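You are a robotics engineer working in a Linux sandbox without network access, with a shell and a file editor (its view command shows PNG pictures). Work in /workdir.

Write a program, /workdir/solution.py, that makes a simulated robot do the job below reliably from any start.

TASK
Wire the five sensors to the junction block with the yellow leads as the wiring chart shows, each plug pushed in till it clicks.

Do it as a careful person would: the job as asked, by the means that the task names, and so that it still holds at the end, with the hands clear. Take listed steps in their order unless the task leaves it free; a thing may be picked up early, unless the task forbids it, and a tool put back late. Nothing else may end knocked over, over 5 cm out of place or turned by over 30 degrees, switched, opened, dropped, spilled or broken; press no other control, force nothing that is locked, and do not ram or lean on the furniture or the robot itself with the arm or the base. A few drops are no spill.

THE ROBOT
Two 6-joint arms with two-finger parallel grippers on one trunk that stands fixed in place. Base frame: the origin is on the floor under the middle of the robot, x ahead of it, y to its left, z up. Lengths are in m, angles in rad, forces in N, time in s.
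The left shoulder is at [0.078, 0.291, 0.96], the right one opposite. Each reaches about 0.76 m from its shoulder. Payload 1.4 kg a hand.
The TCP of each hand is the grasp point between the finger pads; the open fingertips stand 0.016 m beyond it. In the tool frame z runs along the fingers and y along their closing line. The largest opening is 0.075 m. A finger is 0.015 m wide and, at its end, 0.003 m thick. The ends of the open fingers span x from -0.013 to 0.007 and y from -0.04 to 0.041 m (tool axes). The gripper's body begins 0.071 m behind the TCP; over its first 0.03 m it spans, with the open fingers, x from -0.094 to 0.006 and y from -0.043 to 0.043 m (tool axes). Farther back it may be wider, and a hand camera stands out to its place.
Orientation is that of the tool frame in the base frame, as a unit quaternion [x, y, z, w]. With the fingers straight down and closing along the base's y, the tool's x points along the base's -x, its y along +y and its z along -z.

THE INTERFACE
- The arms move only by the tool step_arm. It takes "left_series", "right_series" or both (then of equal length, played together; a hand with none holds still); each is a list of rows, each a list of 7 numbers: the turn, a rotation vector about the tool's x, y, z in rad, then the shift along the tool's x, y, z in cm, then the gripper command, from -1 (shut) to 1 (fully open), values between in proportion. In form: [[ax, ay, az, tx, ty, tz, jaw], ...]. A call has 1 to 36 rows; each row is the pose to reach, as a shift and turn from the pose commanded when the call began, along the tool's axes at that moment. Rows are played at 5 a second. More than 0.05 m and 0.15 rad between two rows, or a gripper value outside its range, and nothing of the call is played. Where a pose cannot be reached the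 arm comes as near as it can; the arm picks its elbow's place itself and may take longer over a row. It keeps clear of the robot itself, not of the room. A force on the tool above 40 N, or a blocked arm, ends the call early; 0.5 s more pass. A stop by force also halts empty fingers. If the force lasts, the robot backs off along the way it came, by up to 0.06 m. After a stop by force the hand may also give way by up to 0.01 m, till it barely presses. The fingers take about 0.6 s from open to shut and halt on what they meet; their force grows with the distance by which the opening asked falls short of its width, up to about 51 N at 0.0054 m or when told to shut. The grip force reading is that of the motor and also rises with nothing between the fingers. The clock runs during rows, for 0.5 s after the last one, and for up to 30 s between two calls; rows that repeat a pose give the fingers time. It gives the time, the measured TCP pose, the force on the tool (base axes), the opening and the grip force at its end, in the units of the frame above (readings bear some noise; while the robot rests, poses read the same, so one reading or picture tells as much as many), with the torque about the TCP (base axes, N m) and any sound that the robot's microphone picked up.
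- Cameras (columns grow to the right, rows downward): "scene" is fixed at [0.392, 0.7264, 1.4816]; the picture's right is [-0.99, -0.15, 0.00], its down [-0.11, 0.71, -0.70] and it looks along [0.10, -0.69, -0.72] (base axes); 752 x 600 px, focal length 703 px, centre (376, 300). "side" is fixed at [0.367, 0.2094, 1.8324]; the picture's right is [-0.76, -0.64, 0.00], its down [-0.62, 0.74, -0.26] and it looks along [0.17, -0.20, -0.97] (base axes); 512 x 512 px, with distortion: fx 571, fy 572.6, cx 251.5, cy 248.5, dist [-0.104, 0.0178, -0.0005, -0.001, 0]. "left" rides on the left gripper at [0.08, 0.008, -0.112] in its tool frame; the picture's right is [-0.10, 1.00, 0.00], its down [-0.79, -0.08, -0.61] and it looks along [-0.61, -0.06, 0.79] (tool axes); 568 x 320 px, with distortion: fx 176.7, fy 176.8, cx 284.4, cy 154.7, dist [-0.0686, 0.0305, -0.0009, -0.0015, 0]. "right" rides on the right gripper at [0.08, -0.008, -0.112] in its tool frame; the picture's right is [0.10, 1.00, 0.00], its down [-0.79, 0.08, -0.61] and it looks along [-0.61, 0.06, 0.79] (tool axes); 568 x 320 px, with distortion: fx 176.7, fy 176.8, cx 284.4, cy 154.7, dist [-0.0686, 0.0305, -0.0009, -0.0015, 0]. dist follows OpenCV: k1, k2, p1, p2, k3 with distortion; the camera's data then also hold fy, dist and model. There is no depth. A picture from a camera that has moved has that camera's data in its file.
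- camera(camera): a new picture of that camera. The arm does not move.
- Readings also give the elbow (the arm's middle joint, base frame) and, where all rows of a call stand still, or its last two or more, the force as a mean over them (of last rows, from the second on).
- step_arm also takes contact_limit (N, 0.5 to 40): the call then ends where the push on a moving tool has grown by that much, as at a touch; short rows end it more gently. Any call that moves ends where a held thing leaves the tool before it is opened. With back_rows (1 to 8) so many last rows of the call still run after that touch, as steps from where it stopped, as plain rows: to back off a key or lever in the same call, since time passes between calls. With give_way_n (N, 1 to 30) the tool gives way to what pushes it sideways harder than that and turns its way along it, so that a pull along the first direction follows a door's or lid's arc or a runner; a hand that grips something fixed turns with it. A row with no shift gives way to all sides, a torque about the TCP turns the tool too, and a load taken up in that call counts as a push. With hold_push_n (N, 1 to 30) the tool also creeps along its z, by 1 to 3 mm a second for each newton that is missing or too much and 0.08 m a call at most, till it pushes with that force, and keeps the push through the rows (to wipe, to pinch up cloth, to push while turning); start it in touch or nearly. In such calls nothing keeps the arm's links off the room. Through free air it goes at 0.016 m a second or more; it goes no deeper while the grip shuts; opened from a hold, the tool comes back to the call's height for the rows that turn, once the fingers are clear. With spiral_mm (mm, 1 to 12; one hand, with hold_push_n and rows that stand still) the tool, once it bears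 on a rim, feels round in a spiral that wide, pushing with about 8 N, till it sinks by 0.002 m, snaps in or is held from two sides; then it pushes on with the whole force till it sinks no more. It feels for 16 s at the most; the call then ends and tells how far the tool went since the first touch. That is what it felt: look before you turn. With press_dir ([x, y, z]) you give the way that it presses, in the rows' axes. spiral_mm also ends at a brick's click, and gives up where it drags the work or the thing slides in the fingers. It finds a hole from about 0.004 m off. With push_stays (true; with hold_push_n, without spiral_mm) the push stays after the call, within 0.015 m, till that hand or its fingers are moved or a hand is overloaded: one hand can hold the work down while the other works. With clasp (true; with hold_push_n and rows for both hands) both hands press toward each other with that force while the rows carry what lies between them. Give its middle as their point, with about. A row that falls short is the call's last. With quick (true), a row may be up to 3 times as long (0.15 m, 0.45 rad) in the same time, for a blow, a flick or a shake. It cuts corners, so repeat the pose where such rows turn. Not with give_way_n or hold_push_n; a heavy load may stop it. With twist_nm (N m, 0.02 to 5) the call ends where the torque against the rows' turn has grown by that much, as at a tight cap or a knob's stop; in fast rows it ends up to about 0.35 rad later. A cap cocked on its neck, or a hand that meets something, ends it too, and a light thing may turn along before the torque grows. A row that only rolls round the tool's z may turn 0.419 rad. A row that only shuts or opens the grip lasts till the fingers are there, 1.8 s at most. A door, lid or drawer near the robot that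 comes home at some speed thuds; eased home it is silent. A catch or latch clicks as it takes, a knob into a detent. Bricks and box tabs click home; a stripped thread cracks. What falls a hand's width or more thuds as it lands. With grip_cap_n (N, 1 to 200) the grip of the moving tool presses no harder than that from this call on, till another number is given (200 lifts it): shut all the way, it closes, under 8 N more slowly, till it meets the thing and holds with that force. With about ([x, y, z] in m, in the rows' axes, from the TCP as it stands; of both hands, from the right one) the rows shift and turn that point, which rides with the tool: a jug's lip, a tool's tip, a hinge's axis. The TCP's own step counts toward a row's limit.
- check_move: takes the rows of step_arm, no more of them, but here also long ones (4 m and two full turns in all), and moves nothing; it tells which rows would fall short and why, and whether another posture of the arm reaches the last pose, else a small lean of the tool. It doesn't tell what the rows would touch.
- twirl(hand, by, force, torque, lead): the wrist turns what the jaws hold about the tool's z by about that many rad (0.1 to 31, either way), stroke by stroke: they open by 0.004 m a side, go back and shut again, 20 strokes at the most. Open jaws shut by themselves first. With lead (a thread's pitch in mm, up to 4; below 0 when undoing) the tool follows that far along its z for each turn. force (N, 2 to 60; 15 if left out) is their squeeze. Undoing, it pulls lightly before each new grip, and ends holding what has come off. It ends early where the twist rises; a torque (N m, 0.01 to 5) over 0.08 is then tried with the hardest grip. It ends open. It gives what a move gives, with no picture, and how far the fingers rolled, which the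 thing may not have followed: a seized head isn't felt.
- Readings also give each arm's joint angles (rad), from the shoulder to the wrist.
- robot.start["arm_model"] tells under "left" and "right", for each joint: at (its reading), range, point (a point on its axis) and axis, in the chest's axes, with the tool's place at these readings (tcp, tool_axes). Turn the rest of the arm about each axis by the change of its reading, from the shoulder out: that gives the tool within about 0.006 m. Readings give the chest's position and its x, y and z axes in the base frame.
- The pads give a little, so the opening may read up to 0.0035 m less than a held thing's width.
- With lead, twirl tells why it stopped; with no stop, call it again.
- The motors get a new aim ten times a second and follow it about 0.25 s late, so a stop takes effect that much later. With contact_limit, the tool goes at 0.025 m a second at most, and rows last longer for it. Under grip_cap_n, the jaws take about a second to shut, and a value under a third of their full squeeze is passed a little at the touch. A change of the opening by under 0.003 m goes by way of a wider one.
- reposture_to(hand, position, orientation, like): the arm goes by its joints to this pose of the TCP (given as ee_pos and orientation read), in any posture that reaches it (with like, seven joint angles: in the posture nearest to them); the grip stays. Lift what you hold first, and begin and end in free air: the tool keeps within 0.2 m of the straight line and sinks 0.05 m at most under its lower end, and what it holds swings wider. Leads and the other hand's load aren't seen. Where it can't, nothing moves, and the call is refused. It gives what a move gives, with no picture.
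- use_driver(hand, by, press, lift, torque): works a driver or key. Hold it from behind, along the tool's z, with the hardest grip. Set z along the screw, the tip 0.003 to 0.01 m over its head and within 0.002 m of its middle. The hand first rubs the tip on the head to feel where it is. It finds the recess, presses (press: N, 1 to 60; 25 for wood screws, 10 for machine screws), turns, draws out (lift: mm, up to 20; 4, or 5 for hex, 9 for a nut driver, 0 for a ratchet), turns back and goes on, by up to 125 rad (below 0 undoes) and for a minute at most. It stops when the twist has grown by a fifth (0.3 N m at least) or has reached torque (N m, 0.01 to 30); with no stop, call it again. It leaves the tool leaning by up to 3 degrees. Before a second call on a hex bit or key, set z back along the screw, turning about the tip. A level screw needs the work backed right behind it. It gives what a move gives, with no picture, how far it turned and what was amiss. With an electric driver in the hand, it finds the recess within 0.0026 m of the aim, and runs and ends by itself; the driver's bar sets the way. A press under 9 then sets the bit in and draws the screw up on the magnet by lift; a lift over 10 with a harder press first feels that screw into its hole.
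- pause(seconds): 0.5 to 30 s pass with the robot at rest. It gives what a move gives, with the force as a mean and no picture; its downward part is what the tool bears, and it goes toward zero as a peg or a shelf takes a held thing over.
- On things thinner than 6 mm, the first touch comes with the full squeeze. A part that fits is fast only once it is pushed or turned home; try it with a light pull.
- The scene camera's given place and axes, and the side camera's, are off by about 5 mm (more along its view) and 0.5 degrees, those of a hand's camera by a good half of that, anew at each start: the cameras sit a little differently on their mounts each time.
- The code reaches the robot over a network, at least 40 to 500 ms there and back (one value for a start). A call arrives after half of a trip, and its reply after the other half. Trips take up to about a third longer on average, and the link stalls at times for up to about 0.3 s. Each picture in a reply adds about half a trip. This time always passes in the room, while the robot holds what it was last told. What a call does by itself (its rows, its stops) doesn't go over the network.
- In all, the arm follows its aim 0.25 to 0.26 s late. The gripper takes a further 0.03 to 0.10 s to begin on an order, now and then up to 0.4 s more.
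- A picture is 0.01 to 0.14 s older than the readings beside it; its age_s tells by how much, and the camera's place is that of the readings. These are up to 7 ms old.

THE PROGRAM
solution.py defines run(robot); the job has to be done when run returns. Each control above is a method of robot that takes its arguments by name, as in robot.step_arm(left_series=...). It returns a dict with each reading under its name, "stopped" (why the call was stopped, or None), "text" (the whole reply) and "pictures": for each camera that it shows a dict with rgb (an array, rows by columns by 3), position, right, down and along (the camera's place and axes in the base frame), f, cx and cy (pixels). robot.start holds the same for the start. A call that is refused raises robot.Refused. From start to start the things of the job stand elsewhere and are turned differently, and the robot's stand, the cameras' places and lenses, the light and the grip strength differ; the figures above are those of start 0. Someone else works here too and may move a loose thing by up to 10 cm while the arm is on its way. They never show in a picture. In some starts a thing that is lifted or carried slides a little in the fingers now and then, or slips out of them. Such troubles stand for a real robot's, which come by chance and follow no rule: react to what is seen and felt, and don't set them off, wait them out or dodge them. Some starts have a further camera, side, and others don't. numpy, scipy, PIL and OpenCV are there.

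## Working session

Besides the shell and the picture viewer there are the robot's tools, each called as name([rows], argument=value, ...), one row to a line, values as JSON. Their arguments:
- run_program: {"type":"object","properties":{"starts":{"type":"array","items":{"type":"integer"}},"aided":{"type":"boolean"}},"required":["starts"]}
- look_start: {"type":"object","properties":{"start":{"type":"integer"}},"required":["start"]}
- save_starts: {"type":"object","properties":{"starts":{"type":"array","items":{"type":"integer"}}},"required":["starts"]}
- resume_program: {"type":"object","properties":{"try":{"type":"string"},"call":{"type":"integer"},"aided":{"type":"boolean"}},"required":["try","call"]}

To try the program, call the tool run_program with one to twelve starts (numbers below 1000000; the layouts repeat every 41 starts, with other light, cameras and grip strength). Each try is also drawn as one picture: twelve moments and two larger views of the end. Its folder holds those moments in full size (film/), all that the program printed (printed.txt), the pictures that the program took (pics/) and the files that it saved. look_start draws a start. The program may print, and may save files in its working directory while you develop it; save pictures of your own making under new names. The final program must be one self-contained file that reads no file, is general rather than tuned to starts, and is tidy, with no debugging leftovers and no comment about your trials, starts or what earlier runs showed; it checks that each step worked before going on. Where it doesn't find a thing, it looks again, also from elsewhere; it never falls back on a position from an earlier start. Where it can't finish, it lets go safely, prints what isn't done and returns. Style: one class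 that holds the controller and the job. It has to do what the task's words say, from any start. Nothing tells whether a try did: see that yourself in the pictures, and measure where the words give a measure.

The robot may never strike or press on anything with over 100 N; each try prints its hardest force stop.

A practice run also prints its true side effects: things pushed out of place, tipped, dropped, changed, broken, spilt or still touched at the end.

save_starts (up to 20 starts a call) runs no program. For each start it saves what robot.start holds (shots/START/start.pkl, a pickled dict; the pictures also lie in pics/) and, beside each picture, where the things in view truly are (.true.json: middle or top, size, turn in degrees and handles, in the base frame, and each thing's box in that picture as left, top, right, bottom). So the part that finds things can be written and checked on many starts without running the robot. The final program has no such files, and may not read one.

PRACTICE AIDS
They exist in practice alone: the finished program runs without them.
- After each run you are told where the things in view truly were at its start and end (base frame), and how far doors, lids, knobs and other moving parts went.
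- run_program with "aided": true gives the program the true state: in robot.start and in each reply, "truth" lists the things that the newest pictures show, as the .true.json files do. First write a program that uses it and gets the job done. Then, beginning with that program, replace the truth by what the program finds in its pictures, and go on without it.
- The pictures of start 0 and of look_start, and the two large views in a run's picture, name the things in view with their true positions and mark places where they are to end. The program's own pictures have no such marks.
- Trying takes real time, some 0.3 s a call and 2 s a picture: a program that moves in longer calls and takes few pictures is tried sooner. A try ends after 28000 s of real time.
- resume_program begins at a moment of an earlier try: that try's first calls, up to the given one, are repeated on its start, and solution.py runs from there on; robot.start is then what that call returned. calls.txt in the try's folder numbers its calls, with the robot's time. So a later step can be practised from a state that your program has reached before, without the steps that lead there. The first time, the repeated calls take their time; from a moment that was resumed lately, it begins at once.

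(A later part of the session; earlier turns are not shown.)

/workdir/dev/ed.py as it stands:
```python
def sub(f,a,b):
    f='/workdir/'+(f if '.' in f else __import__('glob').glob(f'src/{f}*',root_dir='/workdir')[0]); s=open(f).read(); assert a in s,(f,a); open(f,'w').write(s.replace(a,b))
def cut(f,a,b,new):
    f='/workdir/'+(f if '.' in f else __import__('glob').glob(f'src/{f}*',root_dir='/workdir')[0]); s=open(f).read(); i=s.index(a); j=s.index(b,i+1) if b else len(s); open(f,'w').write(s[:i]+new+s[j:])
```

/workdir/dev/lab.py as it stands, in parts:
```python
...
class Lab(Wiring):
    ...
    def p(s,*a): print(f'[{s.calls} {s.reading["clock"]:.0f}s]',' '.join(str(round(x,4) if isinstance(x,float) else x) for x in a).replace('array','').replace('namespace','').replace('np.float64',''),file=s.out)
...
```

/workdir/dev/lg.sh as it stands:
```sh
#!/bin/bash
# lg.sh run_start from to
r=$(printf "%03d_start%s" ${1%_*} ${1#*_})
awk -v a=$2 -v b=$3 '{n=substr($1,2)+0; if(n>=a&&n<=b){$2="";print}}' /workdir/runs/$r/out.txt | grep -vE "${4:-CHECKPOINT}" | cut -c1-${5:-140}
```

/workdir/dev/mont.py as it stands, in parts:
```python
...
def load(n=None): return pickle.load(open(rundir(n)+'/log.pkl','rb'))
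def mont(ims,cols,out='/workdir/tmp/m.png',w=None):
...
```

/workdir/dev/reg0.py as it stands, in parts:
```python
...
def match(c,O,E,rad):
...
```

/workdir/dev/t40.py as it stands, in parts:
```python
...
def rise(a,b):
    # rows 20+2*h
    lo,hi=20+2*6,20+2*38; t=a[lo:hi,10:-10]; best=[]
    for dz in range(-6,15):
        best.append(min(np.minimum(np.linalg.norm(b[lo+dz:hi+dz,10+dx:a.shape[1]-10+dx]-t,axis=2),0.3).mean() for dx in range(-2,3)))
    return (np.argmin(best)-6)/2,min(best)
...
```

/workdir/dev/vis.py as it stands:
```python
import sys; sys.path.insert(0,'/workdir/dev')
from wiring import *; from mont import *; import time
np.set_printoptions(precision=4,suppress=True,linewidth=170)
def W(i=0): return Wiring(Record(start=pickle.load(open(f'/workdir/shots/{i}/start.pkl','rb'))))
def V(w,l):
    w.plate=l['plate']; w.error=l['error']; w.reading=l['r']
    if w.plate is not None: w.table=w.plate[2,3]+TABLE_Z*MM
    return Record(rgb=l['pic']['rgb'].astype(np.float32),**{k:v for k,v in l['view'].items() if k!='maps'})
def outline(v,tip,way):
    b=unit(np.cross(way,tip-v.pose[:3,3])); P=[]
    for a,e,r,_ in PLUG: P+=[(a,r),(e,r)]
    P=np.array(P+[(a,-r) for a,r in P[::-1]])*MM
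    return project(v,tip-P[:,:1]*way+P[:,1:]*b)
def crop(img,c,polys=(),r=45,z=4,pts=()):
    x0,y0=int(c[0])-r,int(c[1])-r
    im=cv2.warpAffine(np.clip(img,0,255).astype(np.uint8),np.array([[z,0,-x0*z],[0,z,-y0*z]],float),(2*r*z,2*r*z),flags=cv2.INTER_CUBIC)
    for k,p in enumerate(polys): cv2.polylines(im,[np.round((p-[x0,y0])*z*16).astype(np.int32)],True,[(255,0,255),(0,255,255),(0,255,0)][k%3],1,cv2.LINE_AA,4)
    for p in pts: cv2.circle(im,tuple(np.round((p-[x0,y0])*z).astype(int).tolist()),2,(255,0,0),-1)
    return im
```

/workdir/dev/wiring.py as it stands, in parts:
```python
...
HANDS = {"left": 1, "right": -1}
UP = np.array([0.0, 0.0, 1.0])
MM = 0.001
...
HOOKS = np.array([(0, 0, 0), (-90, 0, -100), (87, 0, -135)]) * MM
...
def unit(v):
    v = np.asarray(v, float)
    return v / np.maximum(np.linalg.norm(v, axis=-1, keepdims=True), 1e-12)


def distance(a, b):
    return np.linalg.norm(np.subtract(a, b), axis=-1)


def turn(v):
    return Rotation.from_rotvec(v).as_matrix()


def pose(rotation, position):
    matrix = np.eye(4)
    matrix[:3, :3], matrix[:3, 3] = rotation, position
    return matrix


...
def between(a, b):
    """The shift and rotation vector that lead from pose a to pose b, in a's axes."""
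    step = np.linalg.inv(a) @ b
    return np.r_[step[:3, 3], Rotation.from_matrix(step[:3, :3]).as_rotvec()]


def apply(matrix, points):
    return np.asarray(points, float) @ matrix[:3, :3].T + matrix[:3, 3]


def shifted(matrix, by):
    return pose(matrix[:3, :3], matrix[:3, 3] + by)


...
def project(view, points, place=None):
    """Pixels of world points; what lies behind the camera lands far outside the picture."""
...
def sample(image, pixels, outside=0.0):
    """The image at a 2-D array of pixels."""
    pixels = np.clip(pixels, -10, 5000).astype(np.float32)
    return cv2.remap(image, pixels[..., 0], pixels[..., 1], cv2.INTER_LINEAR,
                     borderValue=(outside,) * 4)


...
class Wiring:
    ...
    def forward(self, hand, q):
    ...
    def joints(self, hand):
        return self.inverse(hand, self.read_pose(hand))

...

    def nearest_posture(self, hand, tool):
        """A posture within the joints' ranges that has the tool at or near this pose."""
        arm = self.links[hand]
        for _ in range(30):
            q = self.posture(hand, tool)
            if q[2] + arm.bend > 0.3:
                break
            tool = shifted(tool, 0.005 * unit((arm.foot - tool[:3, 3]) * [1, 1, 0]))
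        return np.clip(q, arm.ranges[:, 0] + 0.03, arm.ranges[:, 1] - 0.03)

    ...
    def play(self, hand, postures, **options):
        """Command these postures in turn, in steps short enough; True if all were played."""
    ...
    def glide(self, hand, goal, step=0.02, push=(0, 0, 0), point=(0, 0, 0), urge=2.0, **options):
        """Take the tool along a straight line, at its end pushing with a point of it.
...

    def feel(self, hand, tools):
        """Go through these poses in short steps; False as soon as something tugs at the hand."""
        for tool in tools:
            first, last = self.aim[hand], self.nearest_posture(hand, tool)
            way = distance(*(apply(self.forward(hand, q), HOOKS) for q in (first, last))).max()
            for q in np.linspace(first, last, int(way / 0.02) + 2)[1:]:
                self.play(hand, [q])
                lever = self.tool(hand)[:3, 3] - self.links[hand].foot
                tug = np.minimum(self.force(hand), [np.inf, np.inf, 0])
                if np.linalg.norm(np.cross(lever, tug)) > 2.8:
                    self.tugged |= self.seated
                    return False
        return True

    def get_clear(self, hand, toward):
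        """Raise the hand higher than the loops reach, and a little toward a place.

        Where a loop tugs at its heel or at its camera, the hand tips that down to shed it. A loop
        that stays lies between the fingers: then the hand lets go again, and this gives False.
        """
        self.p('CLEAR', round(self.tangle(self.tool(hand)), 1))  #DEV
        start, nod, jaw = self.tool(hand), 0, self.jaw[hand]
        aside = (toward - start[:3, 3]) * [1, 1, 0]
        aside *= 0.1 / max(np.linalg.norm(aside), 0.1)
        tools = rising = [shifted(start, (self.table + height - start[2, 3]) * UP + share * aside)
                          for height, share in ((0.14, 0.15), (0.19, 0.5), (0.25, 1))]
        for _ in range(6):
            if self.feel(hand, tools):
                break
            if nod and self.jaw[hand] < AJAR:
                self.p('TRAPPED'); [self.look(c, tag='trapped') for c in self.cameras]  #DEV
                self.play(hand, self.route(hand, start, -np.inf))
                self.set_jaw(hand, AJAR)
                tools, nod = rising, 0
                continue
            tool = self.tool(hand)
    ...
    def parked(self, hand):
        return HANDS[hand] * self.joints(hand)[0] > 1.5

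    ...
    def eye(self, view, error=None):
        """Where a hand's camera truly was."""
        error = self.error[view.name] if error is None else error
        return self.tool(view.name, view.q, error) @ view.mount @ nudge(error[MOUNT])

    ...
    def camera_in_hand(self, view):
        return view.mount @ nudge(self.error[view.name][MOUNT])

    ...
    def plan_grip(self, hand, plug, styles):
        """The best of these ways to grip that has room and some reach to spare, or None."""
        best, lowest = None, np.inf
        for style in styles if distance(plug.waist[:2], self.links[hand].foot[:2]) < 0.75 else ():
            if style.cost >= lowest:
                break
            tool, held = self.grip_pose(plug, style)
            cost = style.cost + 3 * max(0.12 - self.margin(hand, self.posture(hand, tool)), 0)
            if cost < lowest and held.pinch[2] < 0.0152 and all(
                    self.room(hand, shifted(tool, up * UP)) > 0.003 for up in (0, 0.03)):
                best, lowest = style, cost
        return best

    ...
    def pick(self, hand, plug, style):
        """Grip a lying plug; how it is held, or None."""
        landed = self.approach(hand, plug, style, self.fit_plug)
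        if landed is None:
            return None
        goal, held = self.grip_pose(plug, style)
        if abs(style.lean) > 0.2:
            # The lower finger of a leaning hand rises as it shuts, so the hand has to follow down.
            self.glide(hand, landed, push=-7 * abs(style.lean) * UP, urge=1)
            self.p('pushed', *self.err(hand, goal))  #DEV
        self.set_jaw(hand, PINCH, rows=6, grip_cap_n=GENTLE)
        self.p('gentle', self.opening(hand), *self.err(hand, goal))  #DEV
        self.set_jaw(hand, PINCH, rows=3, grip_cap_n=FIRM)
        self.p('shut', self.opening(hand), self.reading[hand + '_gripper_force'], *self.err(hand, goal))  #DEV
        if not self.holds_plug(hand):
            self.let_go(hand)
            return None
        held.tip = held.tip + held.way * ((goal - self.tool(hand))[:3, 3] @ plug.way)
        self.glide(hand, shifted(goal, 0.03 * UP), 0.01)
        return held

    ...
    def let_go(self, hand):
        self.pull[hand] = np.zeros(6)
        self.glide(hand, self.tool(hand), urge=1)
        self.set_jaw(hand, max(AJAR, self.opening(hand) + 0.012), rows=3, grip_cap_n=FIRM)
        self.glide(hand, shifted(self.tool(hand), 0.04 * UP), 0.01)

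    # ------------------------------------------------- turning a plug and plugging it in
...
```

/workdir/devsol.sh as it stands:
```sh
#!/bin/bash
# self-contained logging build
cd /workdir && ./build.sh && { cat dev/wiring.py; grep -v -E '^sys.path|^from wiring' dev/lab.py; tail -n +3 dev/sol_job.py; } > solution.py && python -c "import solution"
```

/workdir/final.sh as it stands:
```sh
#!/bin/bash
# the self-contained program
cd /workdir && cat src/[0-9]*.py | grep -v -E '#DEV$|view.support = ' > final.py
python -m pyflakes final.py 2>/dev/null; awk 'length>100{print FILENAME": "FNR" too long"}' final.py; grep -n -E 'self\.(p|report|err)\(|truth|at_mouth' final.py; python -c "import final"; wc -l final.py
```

View /workdir/tmp/m.png

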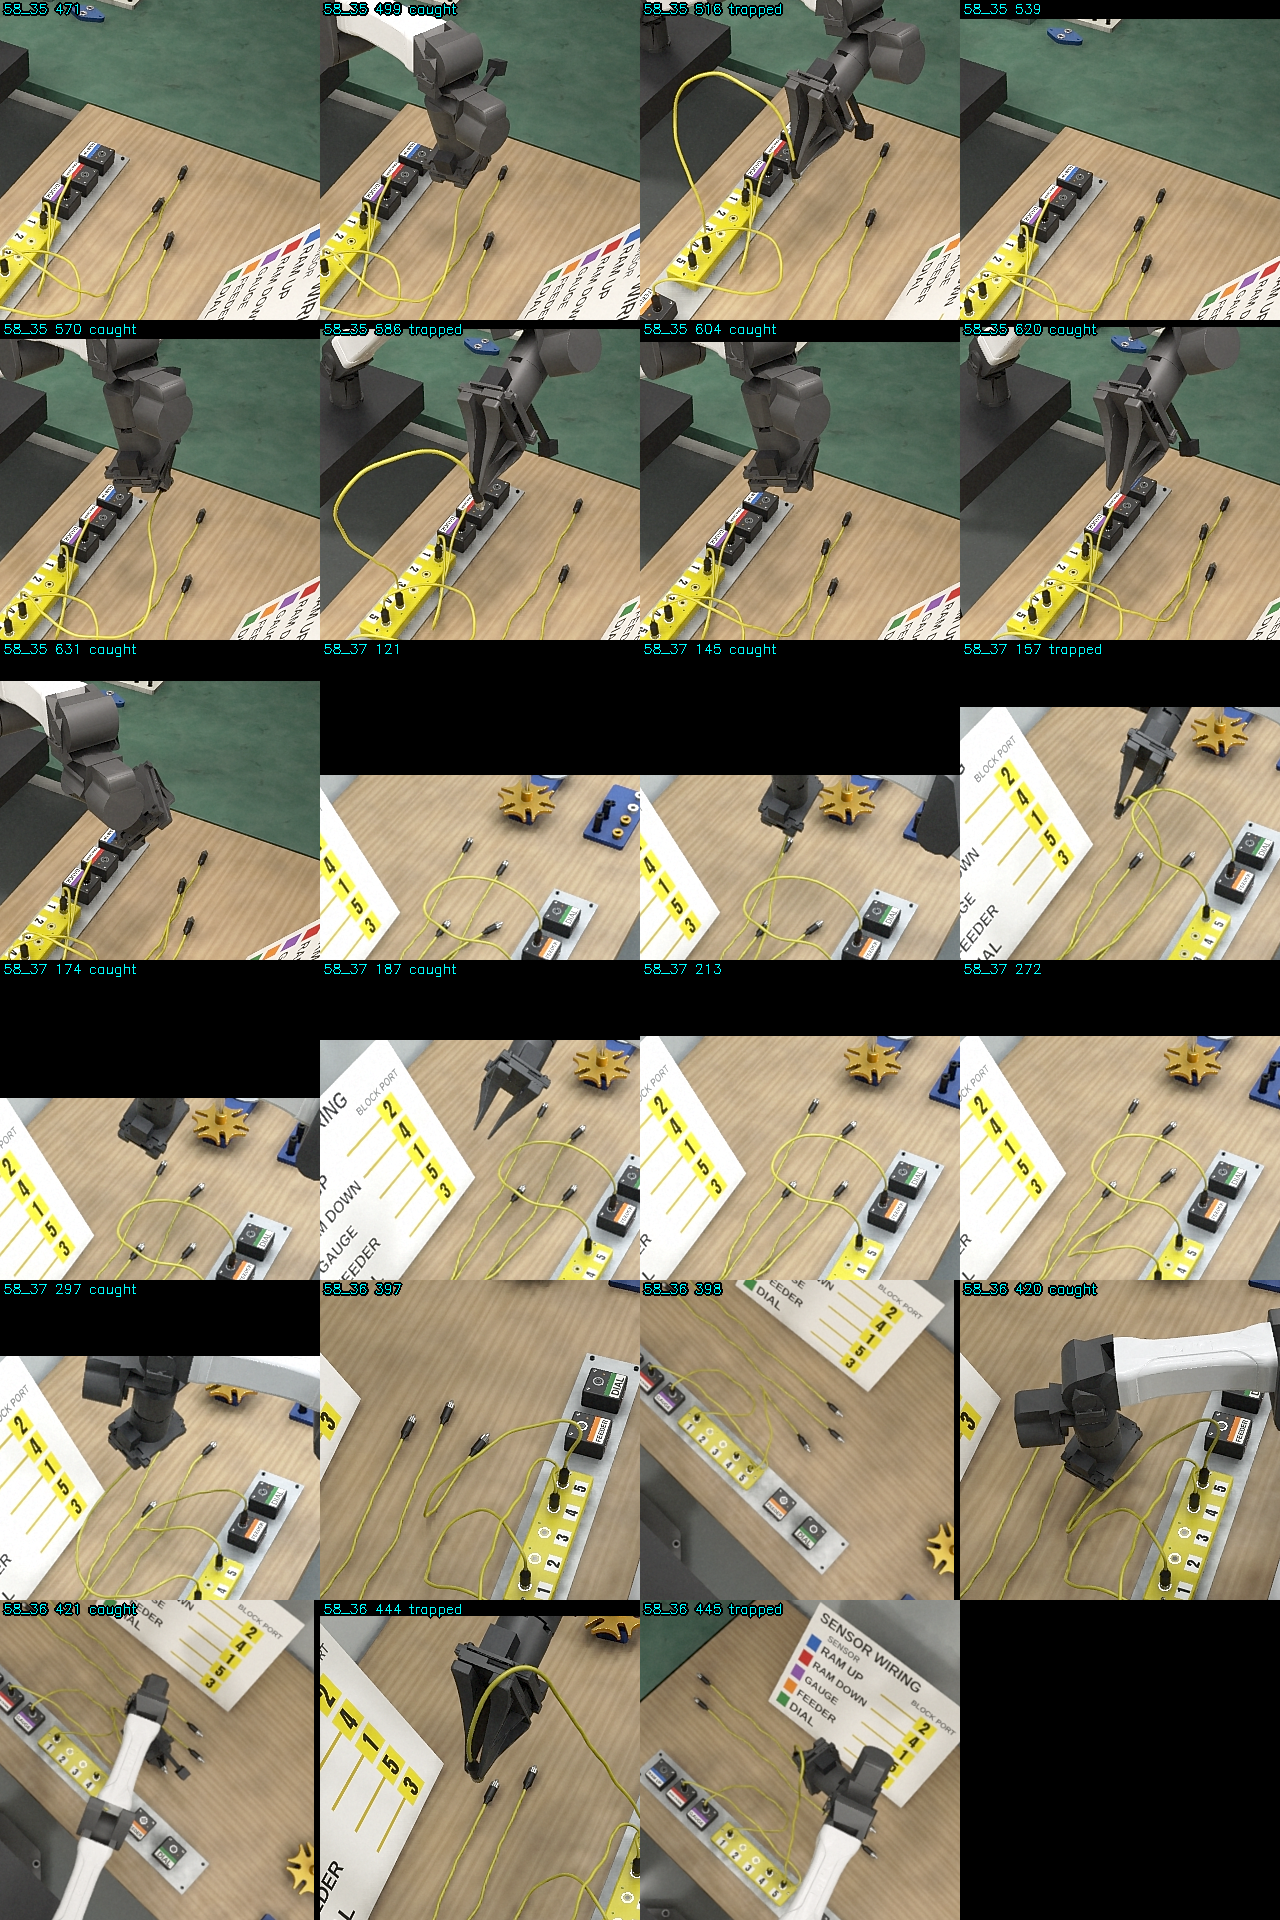

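```bash
cd /workdir && cat > t65.py <<'E'
import sys,glob; sys.path.insert(0,'/workdir/dev')
from vis import *
np.set_printoptions(precision=2)
w=W(0)
def tau(l,h):
    w.reading=l['r']; q=w.joints(h); T=w.forward(h,q)
    J=np.array([between(T,w.forward(h,q+1e-5*s))/1e-5 for s in np.eye(6)])
    R=T[:3,:3]; return q,J@np.r_[np.array(l['r'][h+'_contact_force'])@R,np.array(l['r'][h+'_ft_torque'])@R]
if __name__=='__main__':
  for d in sorted(sum((glob.glob('runs/%03d_start*'%int(a)) for a in sys.argv[1:]),[])):
    r='%d_%s'%(int(d[5:8]),d[14:]); L=load(r)
    for h in HANDS:
        A=[tau(l,h) for l in L if l['cam']==h and (l['r'][h+'_opening']>0.018 or l['r'][h+'_opening']<0.002)]
        q=np.array([a[0] for a in A]); t=np.abs([a[1] for a in A]); t[:,1]/=0.55+1.1*np.maximum(np.sin(q[:,1]),0)
        print(r,h[0],'first',t[:5].max(0)[:4],'p50',np.percentile(t,50,0)[:4],'p95',np.percentile(t,95,0)[:4],'minelbow %.2f'%(q[:,2].min()+w.links[h].bend))
    for l in L:
        if l['cam']=='scene' and l['tag'].split()[1:] and l['tag'].split()[1] in('caught','trapped'):
            w.reading=l['r']; h=[h for h in HANDS if not w.parked(h)][0]; q,t=tau(l,h); print('     ',l['tag'],h[0],t,'q1 %.2f e %.2f'%(q[1],q[2]+w.links[h].bend))
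E
python t65.py 58; python t65.py 50 52 | grep -B2 '^   ' | grep -v '^--' | cut -c1-110
```

```text
58_34 l first [0.63 0.97 1.86 1.15] p50 [0.16 0.19 0.4  0.39] p95 [0.81 0.79 1.47 1.24] minelbow 0.35
58_34 r first [0.39 1.15 2.57 2.37] p50 [0.14 0.22 0.39 0.23] p95 [0.55 0.68 1.33 1.41] minelbow 0.34
58_35 l first [0.86 0.61 1.6  1.6 ] p50 [0.23 0.49 1.13 0.86] p95 [0.64 0.99 2.36 2.24] minelbow 0.14
58_35 r first [0.34 0.82 1.3  0.84] p50 [0.24 0.43 1.13 0.85] p95 [0.57 0.84 1.79 1.35] minelbow 0.34
      499 caught l [ 1.28  2.01  1.86  1.06 -0.05 -0.47] q1 1.09 e 0.32
      516 trapped l [-2.72  0.87  1.61  1.33 -0.31 -0.28] q1 0.94 e 0.50
      570 caught l [ 1.15  1.92  2.14  1.52  0.06 -0.42] q1 0.92 e 0.33
      586 trapped l [-3.04  0.75  2.18  1.99 -0.68 -0.43] q1 0.75 e 0.55
      604 caught l [ 0.71  2.09  2.14  1.39 -0.12 -0.37] q1 0.90 e 0.35
      620 caught l [-2.57  0.83  1.88  1.54 -0.58 -0.35] q1 0.71 e 0.63
      631 caught l [ 2.57  1.42  1.89  1.39 -0.2  -0.56] q1 0.99 e 0.32
58_36 l first [0.29 0.64 1.51 1.48] p50 [0.25 0.34 0.5  0.25] p95 [0.44 0.74 1.24 1.08] minelbow 0.33
58_36 r first [0.23 0.34 1.43 1.11] p50 [0.19 0.32 0.67 0.63] p95 [0.65 0.81 1.92 1.8 ] minelbow 0.23
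      420 caught r [-1.83  3.54  4.34  4.04 -0.08  0.71] q1 1.40 e 0.22
      444 trapped r [1.74 1.76 2.67 1.76 0.61 0.23] q1 0.74 e 0.68
58_37 l first [0.41 0.51 1.2  0.83] p50 [0.15 0.24 0.6  0.37] p95 [0.51 0.51 1.19 1.03] minelbow 0.31
58_37 r first [0.39 0.5  1.17 0.84] p50 [0.17 0.41 0.52 0.31] p95 [0.92 0.69 1.76 1.45] minelbow 0.23
      145 caught r [-1.83  1.59  2.33  1.98 -0.03  0.67] q1 1.00 e 0.36
      157 trapped r [ 3.81  0.73  1.36  1.07  0.24 -0.21] q1 1.10 e 0.38
      174 caught r [-1.72  1.57  2.01  1.57 -0.    0.61] q1 0.93 e 0.33
      187 caught r [ 3.55  0.15  0.97  1.05  0.41 -0.33] q1 1.04 e 0.28
      297 caught r [-1.72  1.81  2.44  1.99 -0.12  0.44] q1 0.92 e 0.35
58_38 l first [0.25 0.52 1.27 1.29] p50 [0.16 0.37 0.81 0.64] p95 [0.41 0.63 1.4  1.3 ] minelbow 0.30
58_38 r first [0.15 0.62 0.94 0.81] p50 [0.14 0.41 0.58 0.24] p95 [0.31 0.7  1.43 1.02] minelbow 0.33
58_39 l first [0.49 0.82 1.64 1.48] p50 [0.18 0.31 0.56 0.36] p95 [0.51 0.71 1.34 0.94] minelbow 0.34
58_39 r first [0.2  0.72 2.25 2.38] p50 [0.11 0.35 0.71 0.5 ] p95 [0.47 0.87 2.17 1.79] minelbow 0.37
58_40 l first [0.31 0.64 1.12 1.13] p50 [0.23 0.24 0.37 0.34] p95 [0.46 0.74 1.56 1.22] minelbow 0.35
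58_40 r first [0.2  0.78 1.62 1.45] p50 [0.15 0.3  0.48 0.31] p95 [0.6  0.84 1.69 1.4 ] minelbow 0.32
58_69 l first [0.56 0.68 1.31 0.95] p50 [0.08 0.33 0.31 0.12] p95 [0.47 0.67 1.22 0.86] minelbow 0.37
58_69 r first [0.38 0.61 1.47 0.91] p50 [0.14 0.16 0.35 0.36] p95 [0.45 0.62 1.39 0.91] minelbow 0.40
58_71 l first [0.52 0.71 2.19 2.44] p50 [0.26 0.33 0.79 0.62] p95 [0.68 0.78 1.63 1.38] minelbow 0.28
58_71 r first [0.22 0.68 1.46 1.35] p50 [0.2  0.46 0.83 0.71] p95 [0.37 0.79 1.69 1.62] minelbow 0.31
50_10 l first [0.3  0.65 1.   0.78] p50 [0.2  0.43 0.53 0.34] p95 [1.24 1.05 2.02 1.71] minelbow 0.29
50_10 r first [0.39 0.75 1.84 1.87] p50 [0.28 0.35 0.53 0.44] p95 [0.68 1.03 1.69 1.41] minelbow 0.25
      608 caught r [ 2.62  1.79  0.11 -1.15  1.15 -0.09] q1 0.72 e 0.81
      628 caught r [-2.77 -0.46 -1.73 -1.84 -0.05 -0.43] q1 0.91 e 0.45
50_13 l first [0.41 0.55 1.38 1.04] p50 [0.16 0.41 0.69 0.6 ] p95 [0.66 1.02 1.56 1.38] minelbow 0.23
50_13 r first [0.35 0.95 2.15 2.09] p50 [0.27 0.68 1.35 1.08] p95 [0.98 1.08 2.49 2.4 ] minelbow 0.28
      595 caught r [-1.38  1.92  1.84  1.09  0.11  0.37] q1 0.92 e 0.35
50_14 l first [0.37 0.66 1.18 0.72] p50 [0.22 0.42 0.55 0.28] p95 [0.68 0.69 1.41 1.18] minelbow 0.37
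50_14 r first [0.32 0.63 1.13 1.11] p50 [0.12 0.43 0.7  0.45] p95 [0.66 0.66 1.3  1.08] minelbow 0.33
      246 caught l [ 1.46  2.04  2.33  1.84 -0.12 -0.51] q1 0.92 e 0.28
      259 caught l [-2.88  1.06  2.08  1.93  0.02 -0.3 ] q1 0.99 e 0.40
      272 caught l [ 3.22  0.49  1.11  0.89 -0.15 -0.55] q1 1.08 e 0.34
      275 caught l [-2.95 -0.12 -1.3  -1.29 -0.05  0.43] q1 1.09 e 0.43
      666 caught r [ 2.48  1.99 -0.3  -1.69  1.11 -0.19] q1 0.62 e 1.01
      727 caught r [0.91 2.51 2.46 1.05 0.66 0.29] q1 0.73 e 0.81
50_15 l first [0.28 0.53 1.17 1.25] p50 [0.22 0.46 0.69 0.47] p95 [0.54 0.82 2.03 1.86] minelbow 0.33
50_15 r first [0.5  0.54 1.14 1.2 ] p50 [0.16 0.38 0.65 0.56] p95 [0.69 0.77 1.6  1.35] minelbow 0.34
      623 caught l [-3.31  2.86 -0.25 -2.53 -0.8  -0.51] q1 1.00 e 0.36
      626 caught l [-2.66  1.86 -0.48 -2.08 -0.73 -0.37] q1 0.99 e 0.39
      630 caught l [-0.89  2.31  2.43  1.63 -0.05  0.29] q1 0.97 e 0.46
      639 caught l [-3.66  0.34 -0.31 -0.65 -1.4   0.01] q1 1.10 e 0.41
      652 caught l [ 2.26  2.12  0.68 -0.26  1.23 -0.13] q1 1.00 e 0.85
50_17 l first [0.25 0.96 1.34 0.74] p50 [0.14 0.41 0.38 0.21] p95 [0.39 0.79 1.23 0.82] minelbow 0.35
50_17 r first [0.5  0.77 1.04 0.63] p50 [0.12 0.42 0.87 0.61] p95 [0.41 0.77 1.43 1.11] minelbow 0.36
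      735 caught l [ 1.01  3.09  3.1   0.26  0.11 -0.01] q1 0.61 e 1.13
      755 caught l [ 0.02  2.66  3.02  1.37  0.24 -0.  ] q1 0.15 e 1.95
50_19 l first [0.44 0.8  1.43 1.22] p50 [0.18 0.34 0.83 0.6 ] p95 [0.58 0.79 1.51 1.22] minelbow 0.35
50_19 r first [0.19 0.88 1.22 0.76] p50 [0.15 0.31 0.77 0.6 ] p95 [0.4  0.67 1.32 0.91] minelbow 0.33
      1732 caught l [-3.58  2.53  3.25  2.62 -1.08 -0.12] q1 0.82 e 0.41
      1744 caught l [-2.86  1.05  0.06 -0.17 -0.82  0.  ] q1 0.47 e 1.42
52_23 l first [0.61 0.84 1.64 1.05] p50 [0.22 0.56 0.62 0.25] p95 [0.65 1.1  1.83 1.5 ] minelbow 0.34
52_23 r first [0.31 1.71 3.21 2.72] p50 [0.17 0.48 0.68 0.39] p95 [0.86 1.15 2.37 2.09] minelbow 0.24
      639 caught r [-1.25  1.99  2.14  1.43  0.07  0.52] q1 1.01 e 0.34
      768 caught r [ 0.61  2.43  2.88  2.22 -0.08 -0.38] q1 0.96 e 0.35
52_24 l first [0.46 0.84 2.01 1.94] p50 [0.14 0.36 0.73 0.53] p95 [0.42 0.71 1.55 1.34] minelbow 0.33
52_24 r first [0.45 0.62 1.65 1.3 ] p50 [0.16 0.43 1.17 1.03] p95 [0.43 1.02 2.44 1.95] minelbow 0.30
      245 caught l [ 0.65  4.37  4.49  2.85 -0.16 -0.36] q1 0.98 e 0.42
      260 caught l [0.8  3.85 3.93 1.58 0.34 0.1 ] q1 0.58 e 1.46
      283 caught l [ 0.81  2.55  1.77  0.52 -0.39 -0.19] q1 1.02 e 0.32
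      299 caught l [ 0.28  2.86  3.54  1.82  0.19 -0.26] q1 0.64 e 1.18
      320 caught l [ 1.16  2.41  2.    0.92 -0.4  -0.14] q1 0.97 e 0.34
```

```bash
cd /workdir && cat > t66.py <<'E'
import sys,glob; sys.path.insert(0,'/workdir/dev')
from vis import *
np.set_printoptions(precision=2)
w=W(0)
def tau(l,h):
    w.reading=l['r']; q=w.joints(h); a=w.links[h]; f=q[1]+q[2]+a.bend
    lever=np.array([a.upper*np.sin(q[1])+a.fore*np.sin(f),0,a.upper*np.cos(q[1])+a.fore*np.cos(f)])
    F=np.array(l['r'][h+'_contact_force'])@turn(q[0]*UP)
    return q,np.array([lever[0]*F[1],np.cross(lever,F)[1]])
al=[]
for d in sorted(sum((glob.glob('runs/%03d_start*'%int(a)) for a in sys.argv[1:]),[])):
    r='%d_%s'%(int(d[5:8]),d[14:]); L=load(r); s=r
    for h in HANDS:
        A=[tau(l,h) for l in L if l['cam']==h and (l['r'][h+'_opening']>0.018 or l['r'][h+'_opening']<0.002)]
        t=np.abs([a[1] for a in A]); s+=f' {np.percentile(t,95,0)}'
    al.append(s); ev=''
    for l in L:
        if l['cam']=='scene' and l['tag'].split()[1:] and l['tag'].split()[1] in('caught','trapped','top'):
            w.reading=l['r']; h=[h for h in HANDS if not w.parked(h)][0]; q,t=tau(l,h); ev+=' | %s %.1f,%.1f'%(l['tag'][:len(l['tag'].split()[0])+3],*t)
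    if ev: print(s,ev)
E
python t66.py 50 52 57 58
```

```text
50_10 [0.51 0.71] [0.48 1.26]  | 608 ca 2.5,2.9 | 628 ca -1.3,1.4
50_13 [0.55 2.25] [0.45 1.63]  | 595 ca -0.8,0.8
50_14 [0.61 0.84] [0.38 0.92]  | 246 ca 0.6,0.2 | 259 ca -1.3,-0.9 | 272 ca 1.8,-0.4 | 275 ca -1.3,1.2 | 666 ca 2.0,3.7 | 727 ca 1.2,1.5
50_15 [0.45 0.89] [0.45 1.04]  | 623 ca -3.7,5.4 | 626 ca -2.9,3.9 | 630 ca -0.5,0.7 | 639 ca -3.3,1.0 | 652 ca 1.7,2.4
50_17 [0.38 0.79] [0.47 0.83]  | 735 ca 1.1,2.8 | 755 ca 0.0,1.3
50_19 [0.5 0.8] [0.38 0.8 ]  | 1732 ca -3.1,-0.1 | 1744 ca -1.8,1.2
52_23 [0.45 0.95] [0.5  1.06]  | 639 ca -0.5,0.6 | 768 ca 0.2,0.2
52_24 [0.37 0.77] [0.39 0.98]  | 245 ca 0.3,1.5 | 260 ca 1.0,2.3 | 283 ca 0.4,2.0 | 299 ca 0.6,1.0 | 320 ca 0.6,1.5
57_28 [0.38 0.84] [0.34 0.8 ]  | 199 to 0.2,0.1 | 794 ca 0.6,-2.3 | 810 tr 1.3,-0.5 | 926 to -0.2,-0.1 | 1114 to -0.1,-0.4 | 1206 to -0.2,-0.1
57_30 [0.49 1.06] [0.58 0.98]  | 542 to 0.1,0.5
58_35 [0.57 1.21] [0.36 0.84]  | 121 to 0.0,0.6 | 499 ca 0.6,1.0 | 516 tr -1.5,-0.5 | 570 ca 0.5,0.4 | 586 tr -1.3,-1.2 | 604 ca 0.2,0.7 | 620 ca -1.2,-0.7 | 631 ca 1.1,0.0
58_36 [0.47 0.81] [0.35 0.88]  | 420 ca -0.4,-0.5 | 444 tr 0.5,0.0
58_37 [0.46 0.85] [0.36 0.96]  | 145 ca -0.6,-0.4 | 157 tr 2.4,-0.3 | 174 ca -0.7,-0.0 | 187 ca 1.9,-0.9 | 297 ca -0.8,-0.2
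58_71 [0.49 1.18] [0.32 0.91]  | 506 to -0.1,0.7 | 746 to -0.1,0.5
```

```bash
cd /workdir && cat > e.py <<'E'
import sys; sys.path.insert(0,'dev')
from ed import *
sub('15','''    def nearest_posture(self, hand, tool):
        """A posture within the joints' ranges that has the tool at or near this pose."""
''','''    def nearest_posture(self, hand, tool, elbow=0.36):
        """A posture within range, its elbow bent this much or more, at or near a pose."""
''')
sub('15','if q[2] + arm.bend > 0.3:','if q[2] + arm.bend > elbow:')
sub('15','for _ in range(30):','for _ in range(40):')
cut('20','    def feel(self','    def get_clear','''    def rise(self, hand, height):
        """Raise the hand slowly, drawing it in where the arm would be stretched."""
        goal = self.nearest_posture(hand, shifted(self.tool(hand), height * UP), 0.3)
        self.glide(hand, self.tool(hand, goal), 0.01)

    def tug(self, hand):
        """The moment about the shoulder (N m) with which something holds a rising hand back.

        The straighter the elbow, the more friction shows as a force along the arm; that is left out.
        """
        tool, force, arm = self.tool(hand), self.force(hand), self.links[hand]
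        along = unit(apply(tool, -arm.tool) - arm.foot)
        friction = max(4.5 / max(self.joints(hand)[2] + arm.bend, 0.1) - 4, 0)
        force = force - along * np.clip(force @ along, -friction, friction)
        force[2] = min(force[2], 0)
        return np.linalg.norm(np.cross(tool[:3, 3] - arm.foot, force))

    def feel(self, hand, tools, limit=2.8):
        """Go through these poses in short steps; False as soon as something tugs at the hand."""
        seen = []  #DEV
        for tool in tools:
            first, last = self.aim[hand], self.nearest_posture(hand, tool, 0.6)
            way = distance(*(apply(self.forward(hand, q), HOOKS) for q in (first, last))).max()
            for q in np.linspace(first, last, int(way / 0.02) + 2)[1:]:
                self.play(hand, [q])
                seen.append(self.tug(hand))  #DEV
                if self.tug(hand) > limit:
                    self.p('felt', np.round(seen, 1))  #DEV
                    self.tugged |= self.seated
                    return False
        self.p('felt', np.round(seen, 1))  #DEV
        return True

''')
sub('20','if self.feel(hand, tools):','if self.feel(hand, tools, 3.6 if nod else 2.8):')
sub('50','3 * max(0.12 - self.margin','3 * max(0.15 - self.margin')
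sub('50','''        self.glide(hand, shifted(goal, 0.03 * UP), 0.01)
        return held''','''        self.rise(hand, 0.032)
        return held''')
sub('50','''        self.glide(hand, shifted(self.tool(hand), 0.04 * UP), 0.01)
''','''        self.rise(hand, 0.04)
''')
sub('65','''            self.glide(hand, shifted(self.tool(hand), 0.04 * UP), 0.01)
''','''            self.rise(hand, 0.04)
''')
sub('20','''        The straighter the elbow, the more friction shows as a force along the arm; that is left out.
''','''        Friction, which shows as a force along the arm the more the straighter it is, is left out.
''')
E
python e.py; ./final.sh; ./devsol.sh; cat > t67.py <<'E'
import sys,glob; sys.path.insert(0,'/workdir/dev')
from vis import *
w=W(0)
for d in sorted(sum((glob.glob('runs/%03d_start*'%int(a)) for a in sys.argv[1:]),[])):
    if 'SHED' not in open(d+'/out.txt').read(): continue
    r='%d_%s'%(int(d[5:8]),d[14:]); L=load(r); ev=''
    for l in L:
        if l['cam']=='scene' and l['tag'].split()[1:] and l['tag'].split()[1] in('caught','trapped'):
            w.reading=l['r']; h=[h for h in HANDS if not w.parked(h)][0]; ev+=' | %s %.1f'%(l['tag'][:len(l['tag'].split()[0])+3],w.tug(h))
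    print(r,ev)
E
python t67.py 50 52 57 58; dev/lg.sh 58_36 243 330 'CHECKPOINT|gentle|press' 130 | head -30; dev/lg.sh 58_38 380 460 'CHECKPOINT|gentle' 130 | head -50;  dev/lg.sh 58_69 330 368 'CHECKPOINT|gentle' 130; dev/lg.sh 58_69 560 600 'CHECKPOINT|gentle' 130
```

```text
2246 final.py
50_10  | 608 ca 3.5 | 628 ca 2.0
50_13  | 595 ca 1.6
50_14  | 246 ca 1.2 | 259 ca 2.0 | 272 ca 1.9 | 275 ca 1.9 | 666 ca 3.5 | 727 ca 2.7
50_15  | 623 ca 5.8 | 626 ca 4.4 | 630 ca 1.7 | 639 ca 3.7 | 652 ca 3.3
50_17  | 735 ca 3.6 | 755 ca 2.8
50_19  | 1732 ca 3.7 | 1744 ca 2.8
52_23  | 639 ca 1.4 | 768 ca 1.7
52_24  | 245 ca 3.7 | 260 ca 4.5 | 283 ca 2.2 | 299 ca 3.1 | 320 ca 1.9
57_28  | 794 ca 0.2 | 810 tr 2.6
58_35  | 499 ca 1.7 | 516 tr 2.1 | 570 ca 1.3 | 586 tr 2.7 | 604 ca 1.4 | 620 ca 2.3 | 631 ca 1.7
58_36  | 420 ca 1.4 | 444 tr 2.4
58_37  | 145 ca 1.4 | 157 tr 2.8 | 174 ca 1.3 | 187 ca 2.3 | 297 ca 1.6
[243  survey 2 sure 2s
[243  PLUG 4 [ 0.1747 0.1829 -0.0255] [0.1555 0.9878 0. ] ('left', (0.0), 0.25, (-0.26))
[246  pick fit [ 0.1745 0.1832 -0.0255] [0.1504 0.9886 0. ] 0.6853
[249  look left False [22. 63.] [0. 0. 0.] [ 0. -0. 0.]
[249  pick fit [ 0.1752 0.1832 -0.0255] [0.1464 0.9892 0. ] 0.5205
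[253  landed [-0.6 -2.5 0.5] [-0.3 -0.2 -0. ] [-5.5 4.6 4.1]
[254  pushed [-0. -0.2 0.5] [0. 0. 0.2]
[256  shut 0.013 32.4 [-0.1 0.2 -0.5] [0.3 0.1 0.1]
[257  lifted est [31.8 -0. 20.3] 76 0 tilt 90
[258  look left False [25. 64.] [0. 0. 0.] [ 0. -0. 0.]
[258  seen est [32.7 -0.4 19.9] 77 0.32 tilt 91
[258  pivot plan (4, 0, 0.6)
[258  CLEAR 0.6
[281  pivot 2.6 [12.7 5.8 -2.8 -2.8] 3.5
[283  flat est [18.3 -0.4 40.7] 34 0 tilt 1
[286  walled est [16.7 0.1 39.9] 35 0.19 tilt 2
[290  over est [16.7 0.1 39.9] 35 0.19 tilt 0
[290  again est [10.7 -0.2 41.5] 24 0.22 tilt 11
[297  touch est [10.7 -0.2 41.5] 24 0.22 tilt 0
[303  failed est [10.7 -0.2 41.5] 24 0.22 tilt 8
[305  ASIDE [ 0.14 0.2276 -0.0155] 0.0122
[305  CLEAR 0.3
[324  CLEAR 0.7
[396  pivot 3.8 [16.3 11.1 3.5 0.9 -0.4 -1.3] 5.6
[398  flat est [11.2 0.9 41.8] 22 0 tilt 0
[401  walled est [13.2 0.4 39.8] 33 0.23 tilt 12
[405  over est [13.2 0.4 39.8] 33 0.23 tilt 0
[405  again est [ 2.6 0.4 40.1] 14 0.18 tilt 19
[414  touch est [ 2.6 0.4 40.1] 14 0.18 tilt 0
[415  press 4 [-0.9 1.2 0.6] [ 0.2 -0.5 4.3]
[416  press 9 [-1.6 1.4 -0.8] [-3. 2.7 9. ]
[417  press 15 [-1.5 1.9 -1.1] [-0.4 -0.9 14.6]
[418  failed est [ 2.6 0.4 40.1] 14 0.18 tilt 0
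[419  press 1 [-1.3 0.3 0.9] [-1.1 -0.6 1.8]
[425  over est [ 2.6 0.4 40.1] 14 0.18 tilt 1
[425  again est [-3. 0.3 36.4] 2 0.19 tilt 10
[432  touch est [-3. 0.3 36.4] 2 0.19 tilt 0
[433  press 4 [0.4 1.5 1.7] [-4.7 3.4 4.6]
[434  press 9 [0.6 1.8 1.5] [ 1.3 -1.6 8. ]
[435  press 15 [0.7 2. 0.6] [ 0.8 -2.7 14.6]
[436  failed est [-3. 0.3 36.4] 2 0.19 tilt 0
[437  press 1 [0.4 0.7 2.8] [ 2.1 -2.1 1. ]
[442  over est [-3. 0.3 36.4] 2 0.19 tilt 0
[442  again est [-2.3 0.6 37.4] 4 0.27 tilt 2
[450  touch est [-3. 0.3 36.4] 2 0.19 tilt 0
[451  press 4 [1.6 0.4 2.8] [ 4. -4. 5.3]
[452  press 9 [1.7 0.6 2. ] [-1.4 0.9 7.6]
[453  press 15 [1.4 1. 1.1] [-1.2 0.8 13. ]
[454  failed est [-3. 0.3 36.4] 2 0.19 tilt 0
[455  press 1 [-0.1 -0.9 3.5] [ 0.6 -2.1 2.4]
[331  shut 0.0124 30.9 [-0.9 -0.6 -0.8] [-0.4 0.3 -0. ]
[332  lifted est [30.5 0. 21.7] 70 0 tilt 90
[333  seen est [31.2 -1. 19.4] 74 0.28 tilt 95
[333  pivot plan (9, 0, 0.28)
[333  CLEAR 1.1
[356  pivot 3.2 [20. 15.9 8.2 -1.8 -2.3] 4.0
[358  flat est [ 7.9 -1. 42.8] 16 0 tilt 0
[360  ASIDE [ 0.1422 -0.3317 -0.0156] 0.011
[368  survey 2 sure margin 31 2s
[368  PLUG 9 [ 0.1408 -0.3267 -0.0255] [-0.1588 -0.9873 0. ] ('right', (0.0), 0.35, (0.0))
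[560  landed [ 0.9 0. -1.5] [ 0.1 -0.2 0. ] [-4.8 -1.2 4. ]
[562  shut 0.0124 35.6 [ 0.3 -0.3 -1.5] [-0. 0.1 -0. ]
[563  lifted est [30.7 0. 21.7] 70 0 tilt 90
[564  look right False [30. 68.] [-0. 0. -0.] [0. 0. 0.]
[564  seen est [31.8 -1.1 19.7] 74 0.28 tilt 94
[564  pivot plan (1, 0, 0.18)
[564  CLEAR 0.5
[592  pivot 5.6 [20.8 17.8 10.2 3.2 1.4 1.1 0.8 -0.9 -1.2] 6.1
[594  flat est [ 4.8 -1.1 44.2] 10 0 tilt 0
[597  walled est [ 8.9 -0.1 44.4] 22 0.09 tilt 12
```

```bash
cd /workdir && cat > t60.py <<'E'
import sys; sys.path.insert(0,'/workdir/dev')
from vis import *
import re
# overlay logged estimates: t60.py cols run:calls ...
ims=[]
for a in sys.argv[2:]:
  run,calls=a.split(':'); calls=eval(calls)
  d='runs/%03d_start%s'%(int(run.split('_')[0]),run.split('_')[1])
  est={}
  for l in open(d+'/out.txt'):
    m=re.match(r'\[(\d+) .*\] (\w+) est \[([^\]]*)\] (-?\d+)',l)
    if m: est.setdefault(int(m[1]),[]).append((m[2],np.array(m[3].split(),float)*MM,np.radians(float(m[4]))))
  w=W(0)
  for l in load(run):
    n=int(l['tag'].split()[0])
    if n in calls:
        v=V(w,l); v.pose=w.camera_in_hand(v)
        k=min((m for m in est if m>=n),key=lambda m:m-n)
        polys=[outline(v,t,np.array([np.sin(a),0,np.cos(a)])) for _,t,a in est[k]]
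        img=255*(v.rgb/255)**0.7
        ims.append(lab(np.hstack([crop(img,(285,132),r=36,z=4)[:,64:-64],crop(img,(285,132),polys,r=36,z=4)[:,64:-64]]),run+' '+str(n)+' '+est[k][-1][0]))
mont(ims,int(sys.argv[1]))
E
python t60.py 4 '58_36:[286,289,290,297]' '58_38:[401,404,405,425,442]' '58_69:[358,594,597]'
```

```text
(no output)
```

View /workdir/tmp/m.png

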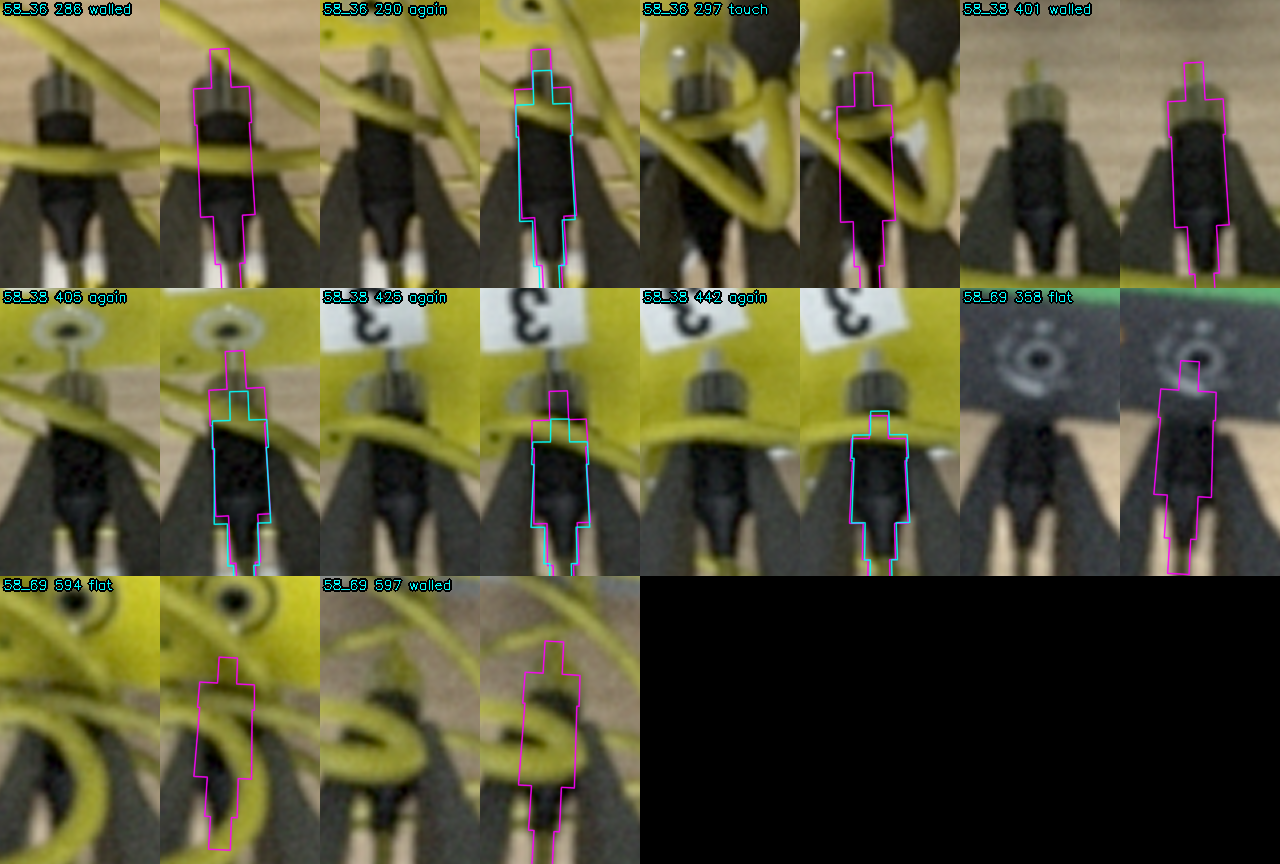

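```bash
cd /workdir && cat > t68.py <<'E'
# collect the views of held plugs over sockets
import sys,glob,re; sys.path.insert(0,'/workdir/dev')
from vis import *
D=[]
for d in sorted(glob.glob('runs/05[278]_start*')):
    run='%d_%s'%(int(d[5:8]),d[14:]); L=[l for l in load(run) if l['cam'] in HANDS]; lines=open(d+'/out.txt').readlines()
    def rec(l):
        m=re.match(r'\[(\d+) .*\] (\w+) est \[([^\]]*)\] (-?\d+) ([\d.]+)',l); a=np.radians(float(m[4])); way=np.array([np.sin(a),0,np.cos(a)]); tip=np.array(m[3].split(),float)*MM
        return int(m[1]),Record(tip=tip,way=way,pinch=tip+way*(way@(np.array([0,0,0.0115])-tip)),match=float(m[5]))
    first=False
    for i,l in enumerate(lines):
        if 'walled est' in l: first=True
        if ' again est' in l:
            n,a=rec(l); _,o=rec(lines[i-1]); k=[j for j,x in enumerate(L) if int(x['tag'].split()[0])==n][0]
            nxt=next(x for x in lines[i+1:] if 'snap' in x or 'failed' in x or 'ASIDE' in x or 'CHECK' in x)
            D.append(dict(run=run,n=n,over=o,again=a,ok='snap' in nxt,first=first,L=L[k-1:k+1],ref=L[k-2])); first=False
pickle.dump(D,open('tmp/again.pkl','wb')); print(len(D),sum(d['first'] for d in D),sum(d['first'] and d['ok'] for d in D))
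E
python t68.py; cat > t69.py <<'E'
import sys; sys.path.insert(0,'/workdir/dev')
from vis import *
D=pickle.load(open('tmp/again.pkl','rb')); w=W(0); R=[]
for d in D:
    v=V(w,d['L'][1]); eye=w.camera_in_hand(v); h=d['again']; side=unit(np.cross(h.way,h.tip-eye[:3,3])); f=np.cross(h.way,side)
    P=np.array([[h.tip-a*h.way+0.006*(f*np.cos(t)+side*np.sin(t)) for t in np.linspace(-0.8,0.8,7)] for a in(0.0165,0.015)])
    c=sample(v.rgb,project(v,P,eye)).mean((0,1))/np.percentile(v.rgb[...,1],75)
    R.append(((c[0]+c[1])/2-c[2],c[1],d))
R.sort(key=lambda r:-r[0])
for y,g,d in R[:26]: print('%.2f %.2f'%(y,g),d['run'],d['n'],d['ok'],d['first'],np.round(1000*(d['again'].tip-d['over'].tip))[[0,2]])
print(np.percentile([r[0] for r in R],[25,50,75]))
E
python t69.py
```

```text
288 241 218
0.69 1.00 58_36 606 False False [ 4. -1.]
0.62 0.85 58_38 442 False False [1. 1.]
0.57 0.82 58_36 581 False False [-1.  0.]
0.57 0.85 58_36 560 False True [-7. -2.]
0.53 0.68 57_33 304 True True [-3. -1.]
0.52 0.68 58_40 575 False False [-3. -2.]
0.52 0.71 58_38 617 False True [-6. -3.]
0.50 0.64 58_40 599 False False [0. 0.]
0.49 0.70 58_34 577 False False [-1. -1.]
0.45 0.65 58_34 597 False False [-1. -0.]
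0.45 0.63 58_34 552 False True [-7. -1.]
0.44 0.61 58_38 425 False False [-6. -4.]
0.43 0.60 58_36 290 False True [-6.  2.]
0.39 0.54 58_40 550 False True [-9. -2.]
0.38 0.53 58_38 405 False True [-11.   0.]
0.38 0.47 52_21 572 True True [3. 0.]
0.38 0.59 52_24 195 True True [1. 0.]
0.37 0.47 52_22 377 True True [ 0. -1.]
0.36 0.45 52_21 451 True True [ 3. -0.]
0.35 0.46 58_34 399 True True [ 1. -1.]
0.35 0.44 57_26 904 True True [ 1. -1.]
0.34 0.56 57_31 325 True True [ 1. -1.]
0.34 0.51 58_39 118 True True [ 3. -1.]
0.34 0.51 52_20 421 True True [ 2. -0.]
0.34 0.59 52_19 630 True True [ 1. -2.]
0.34 0.46 58_39 480 True True [ 1. -1.]
[0.0799 0.1326 0.242 ]
```

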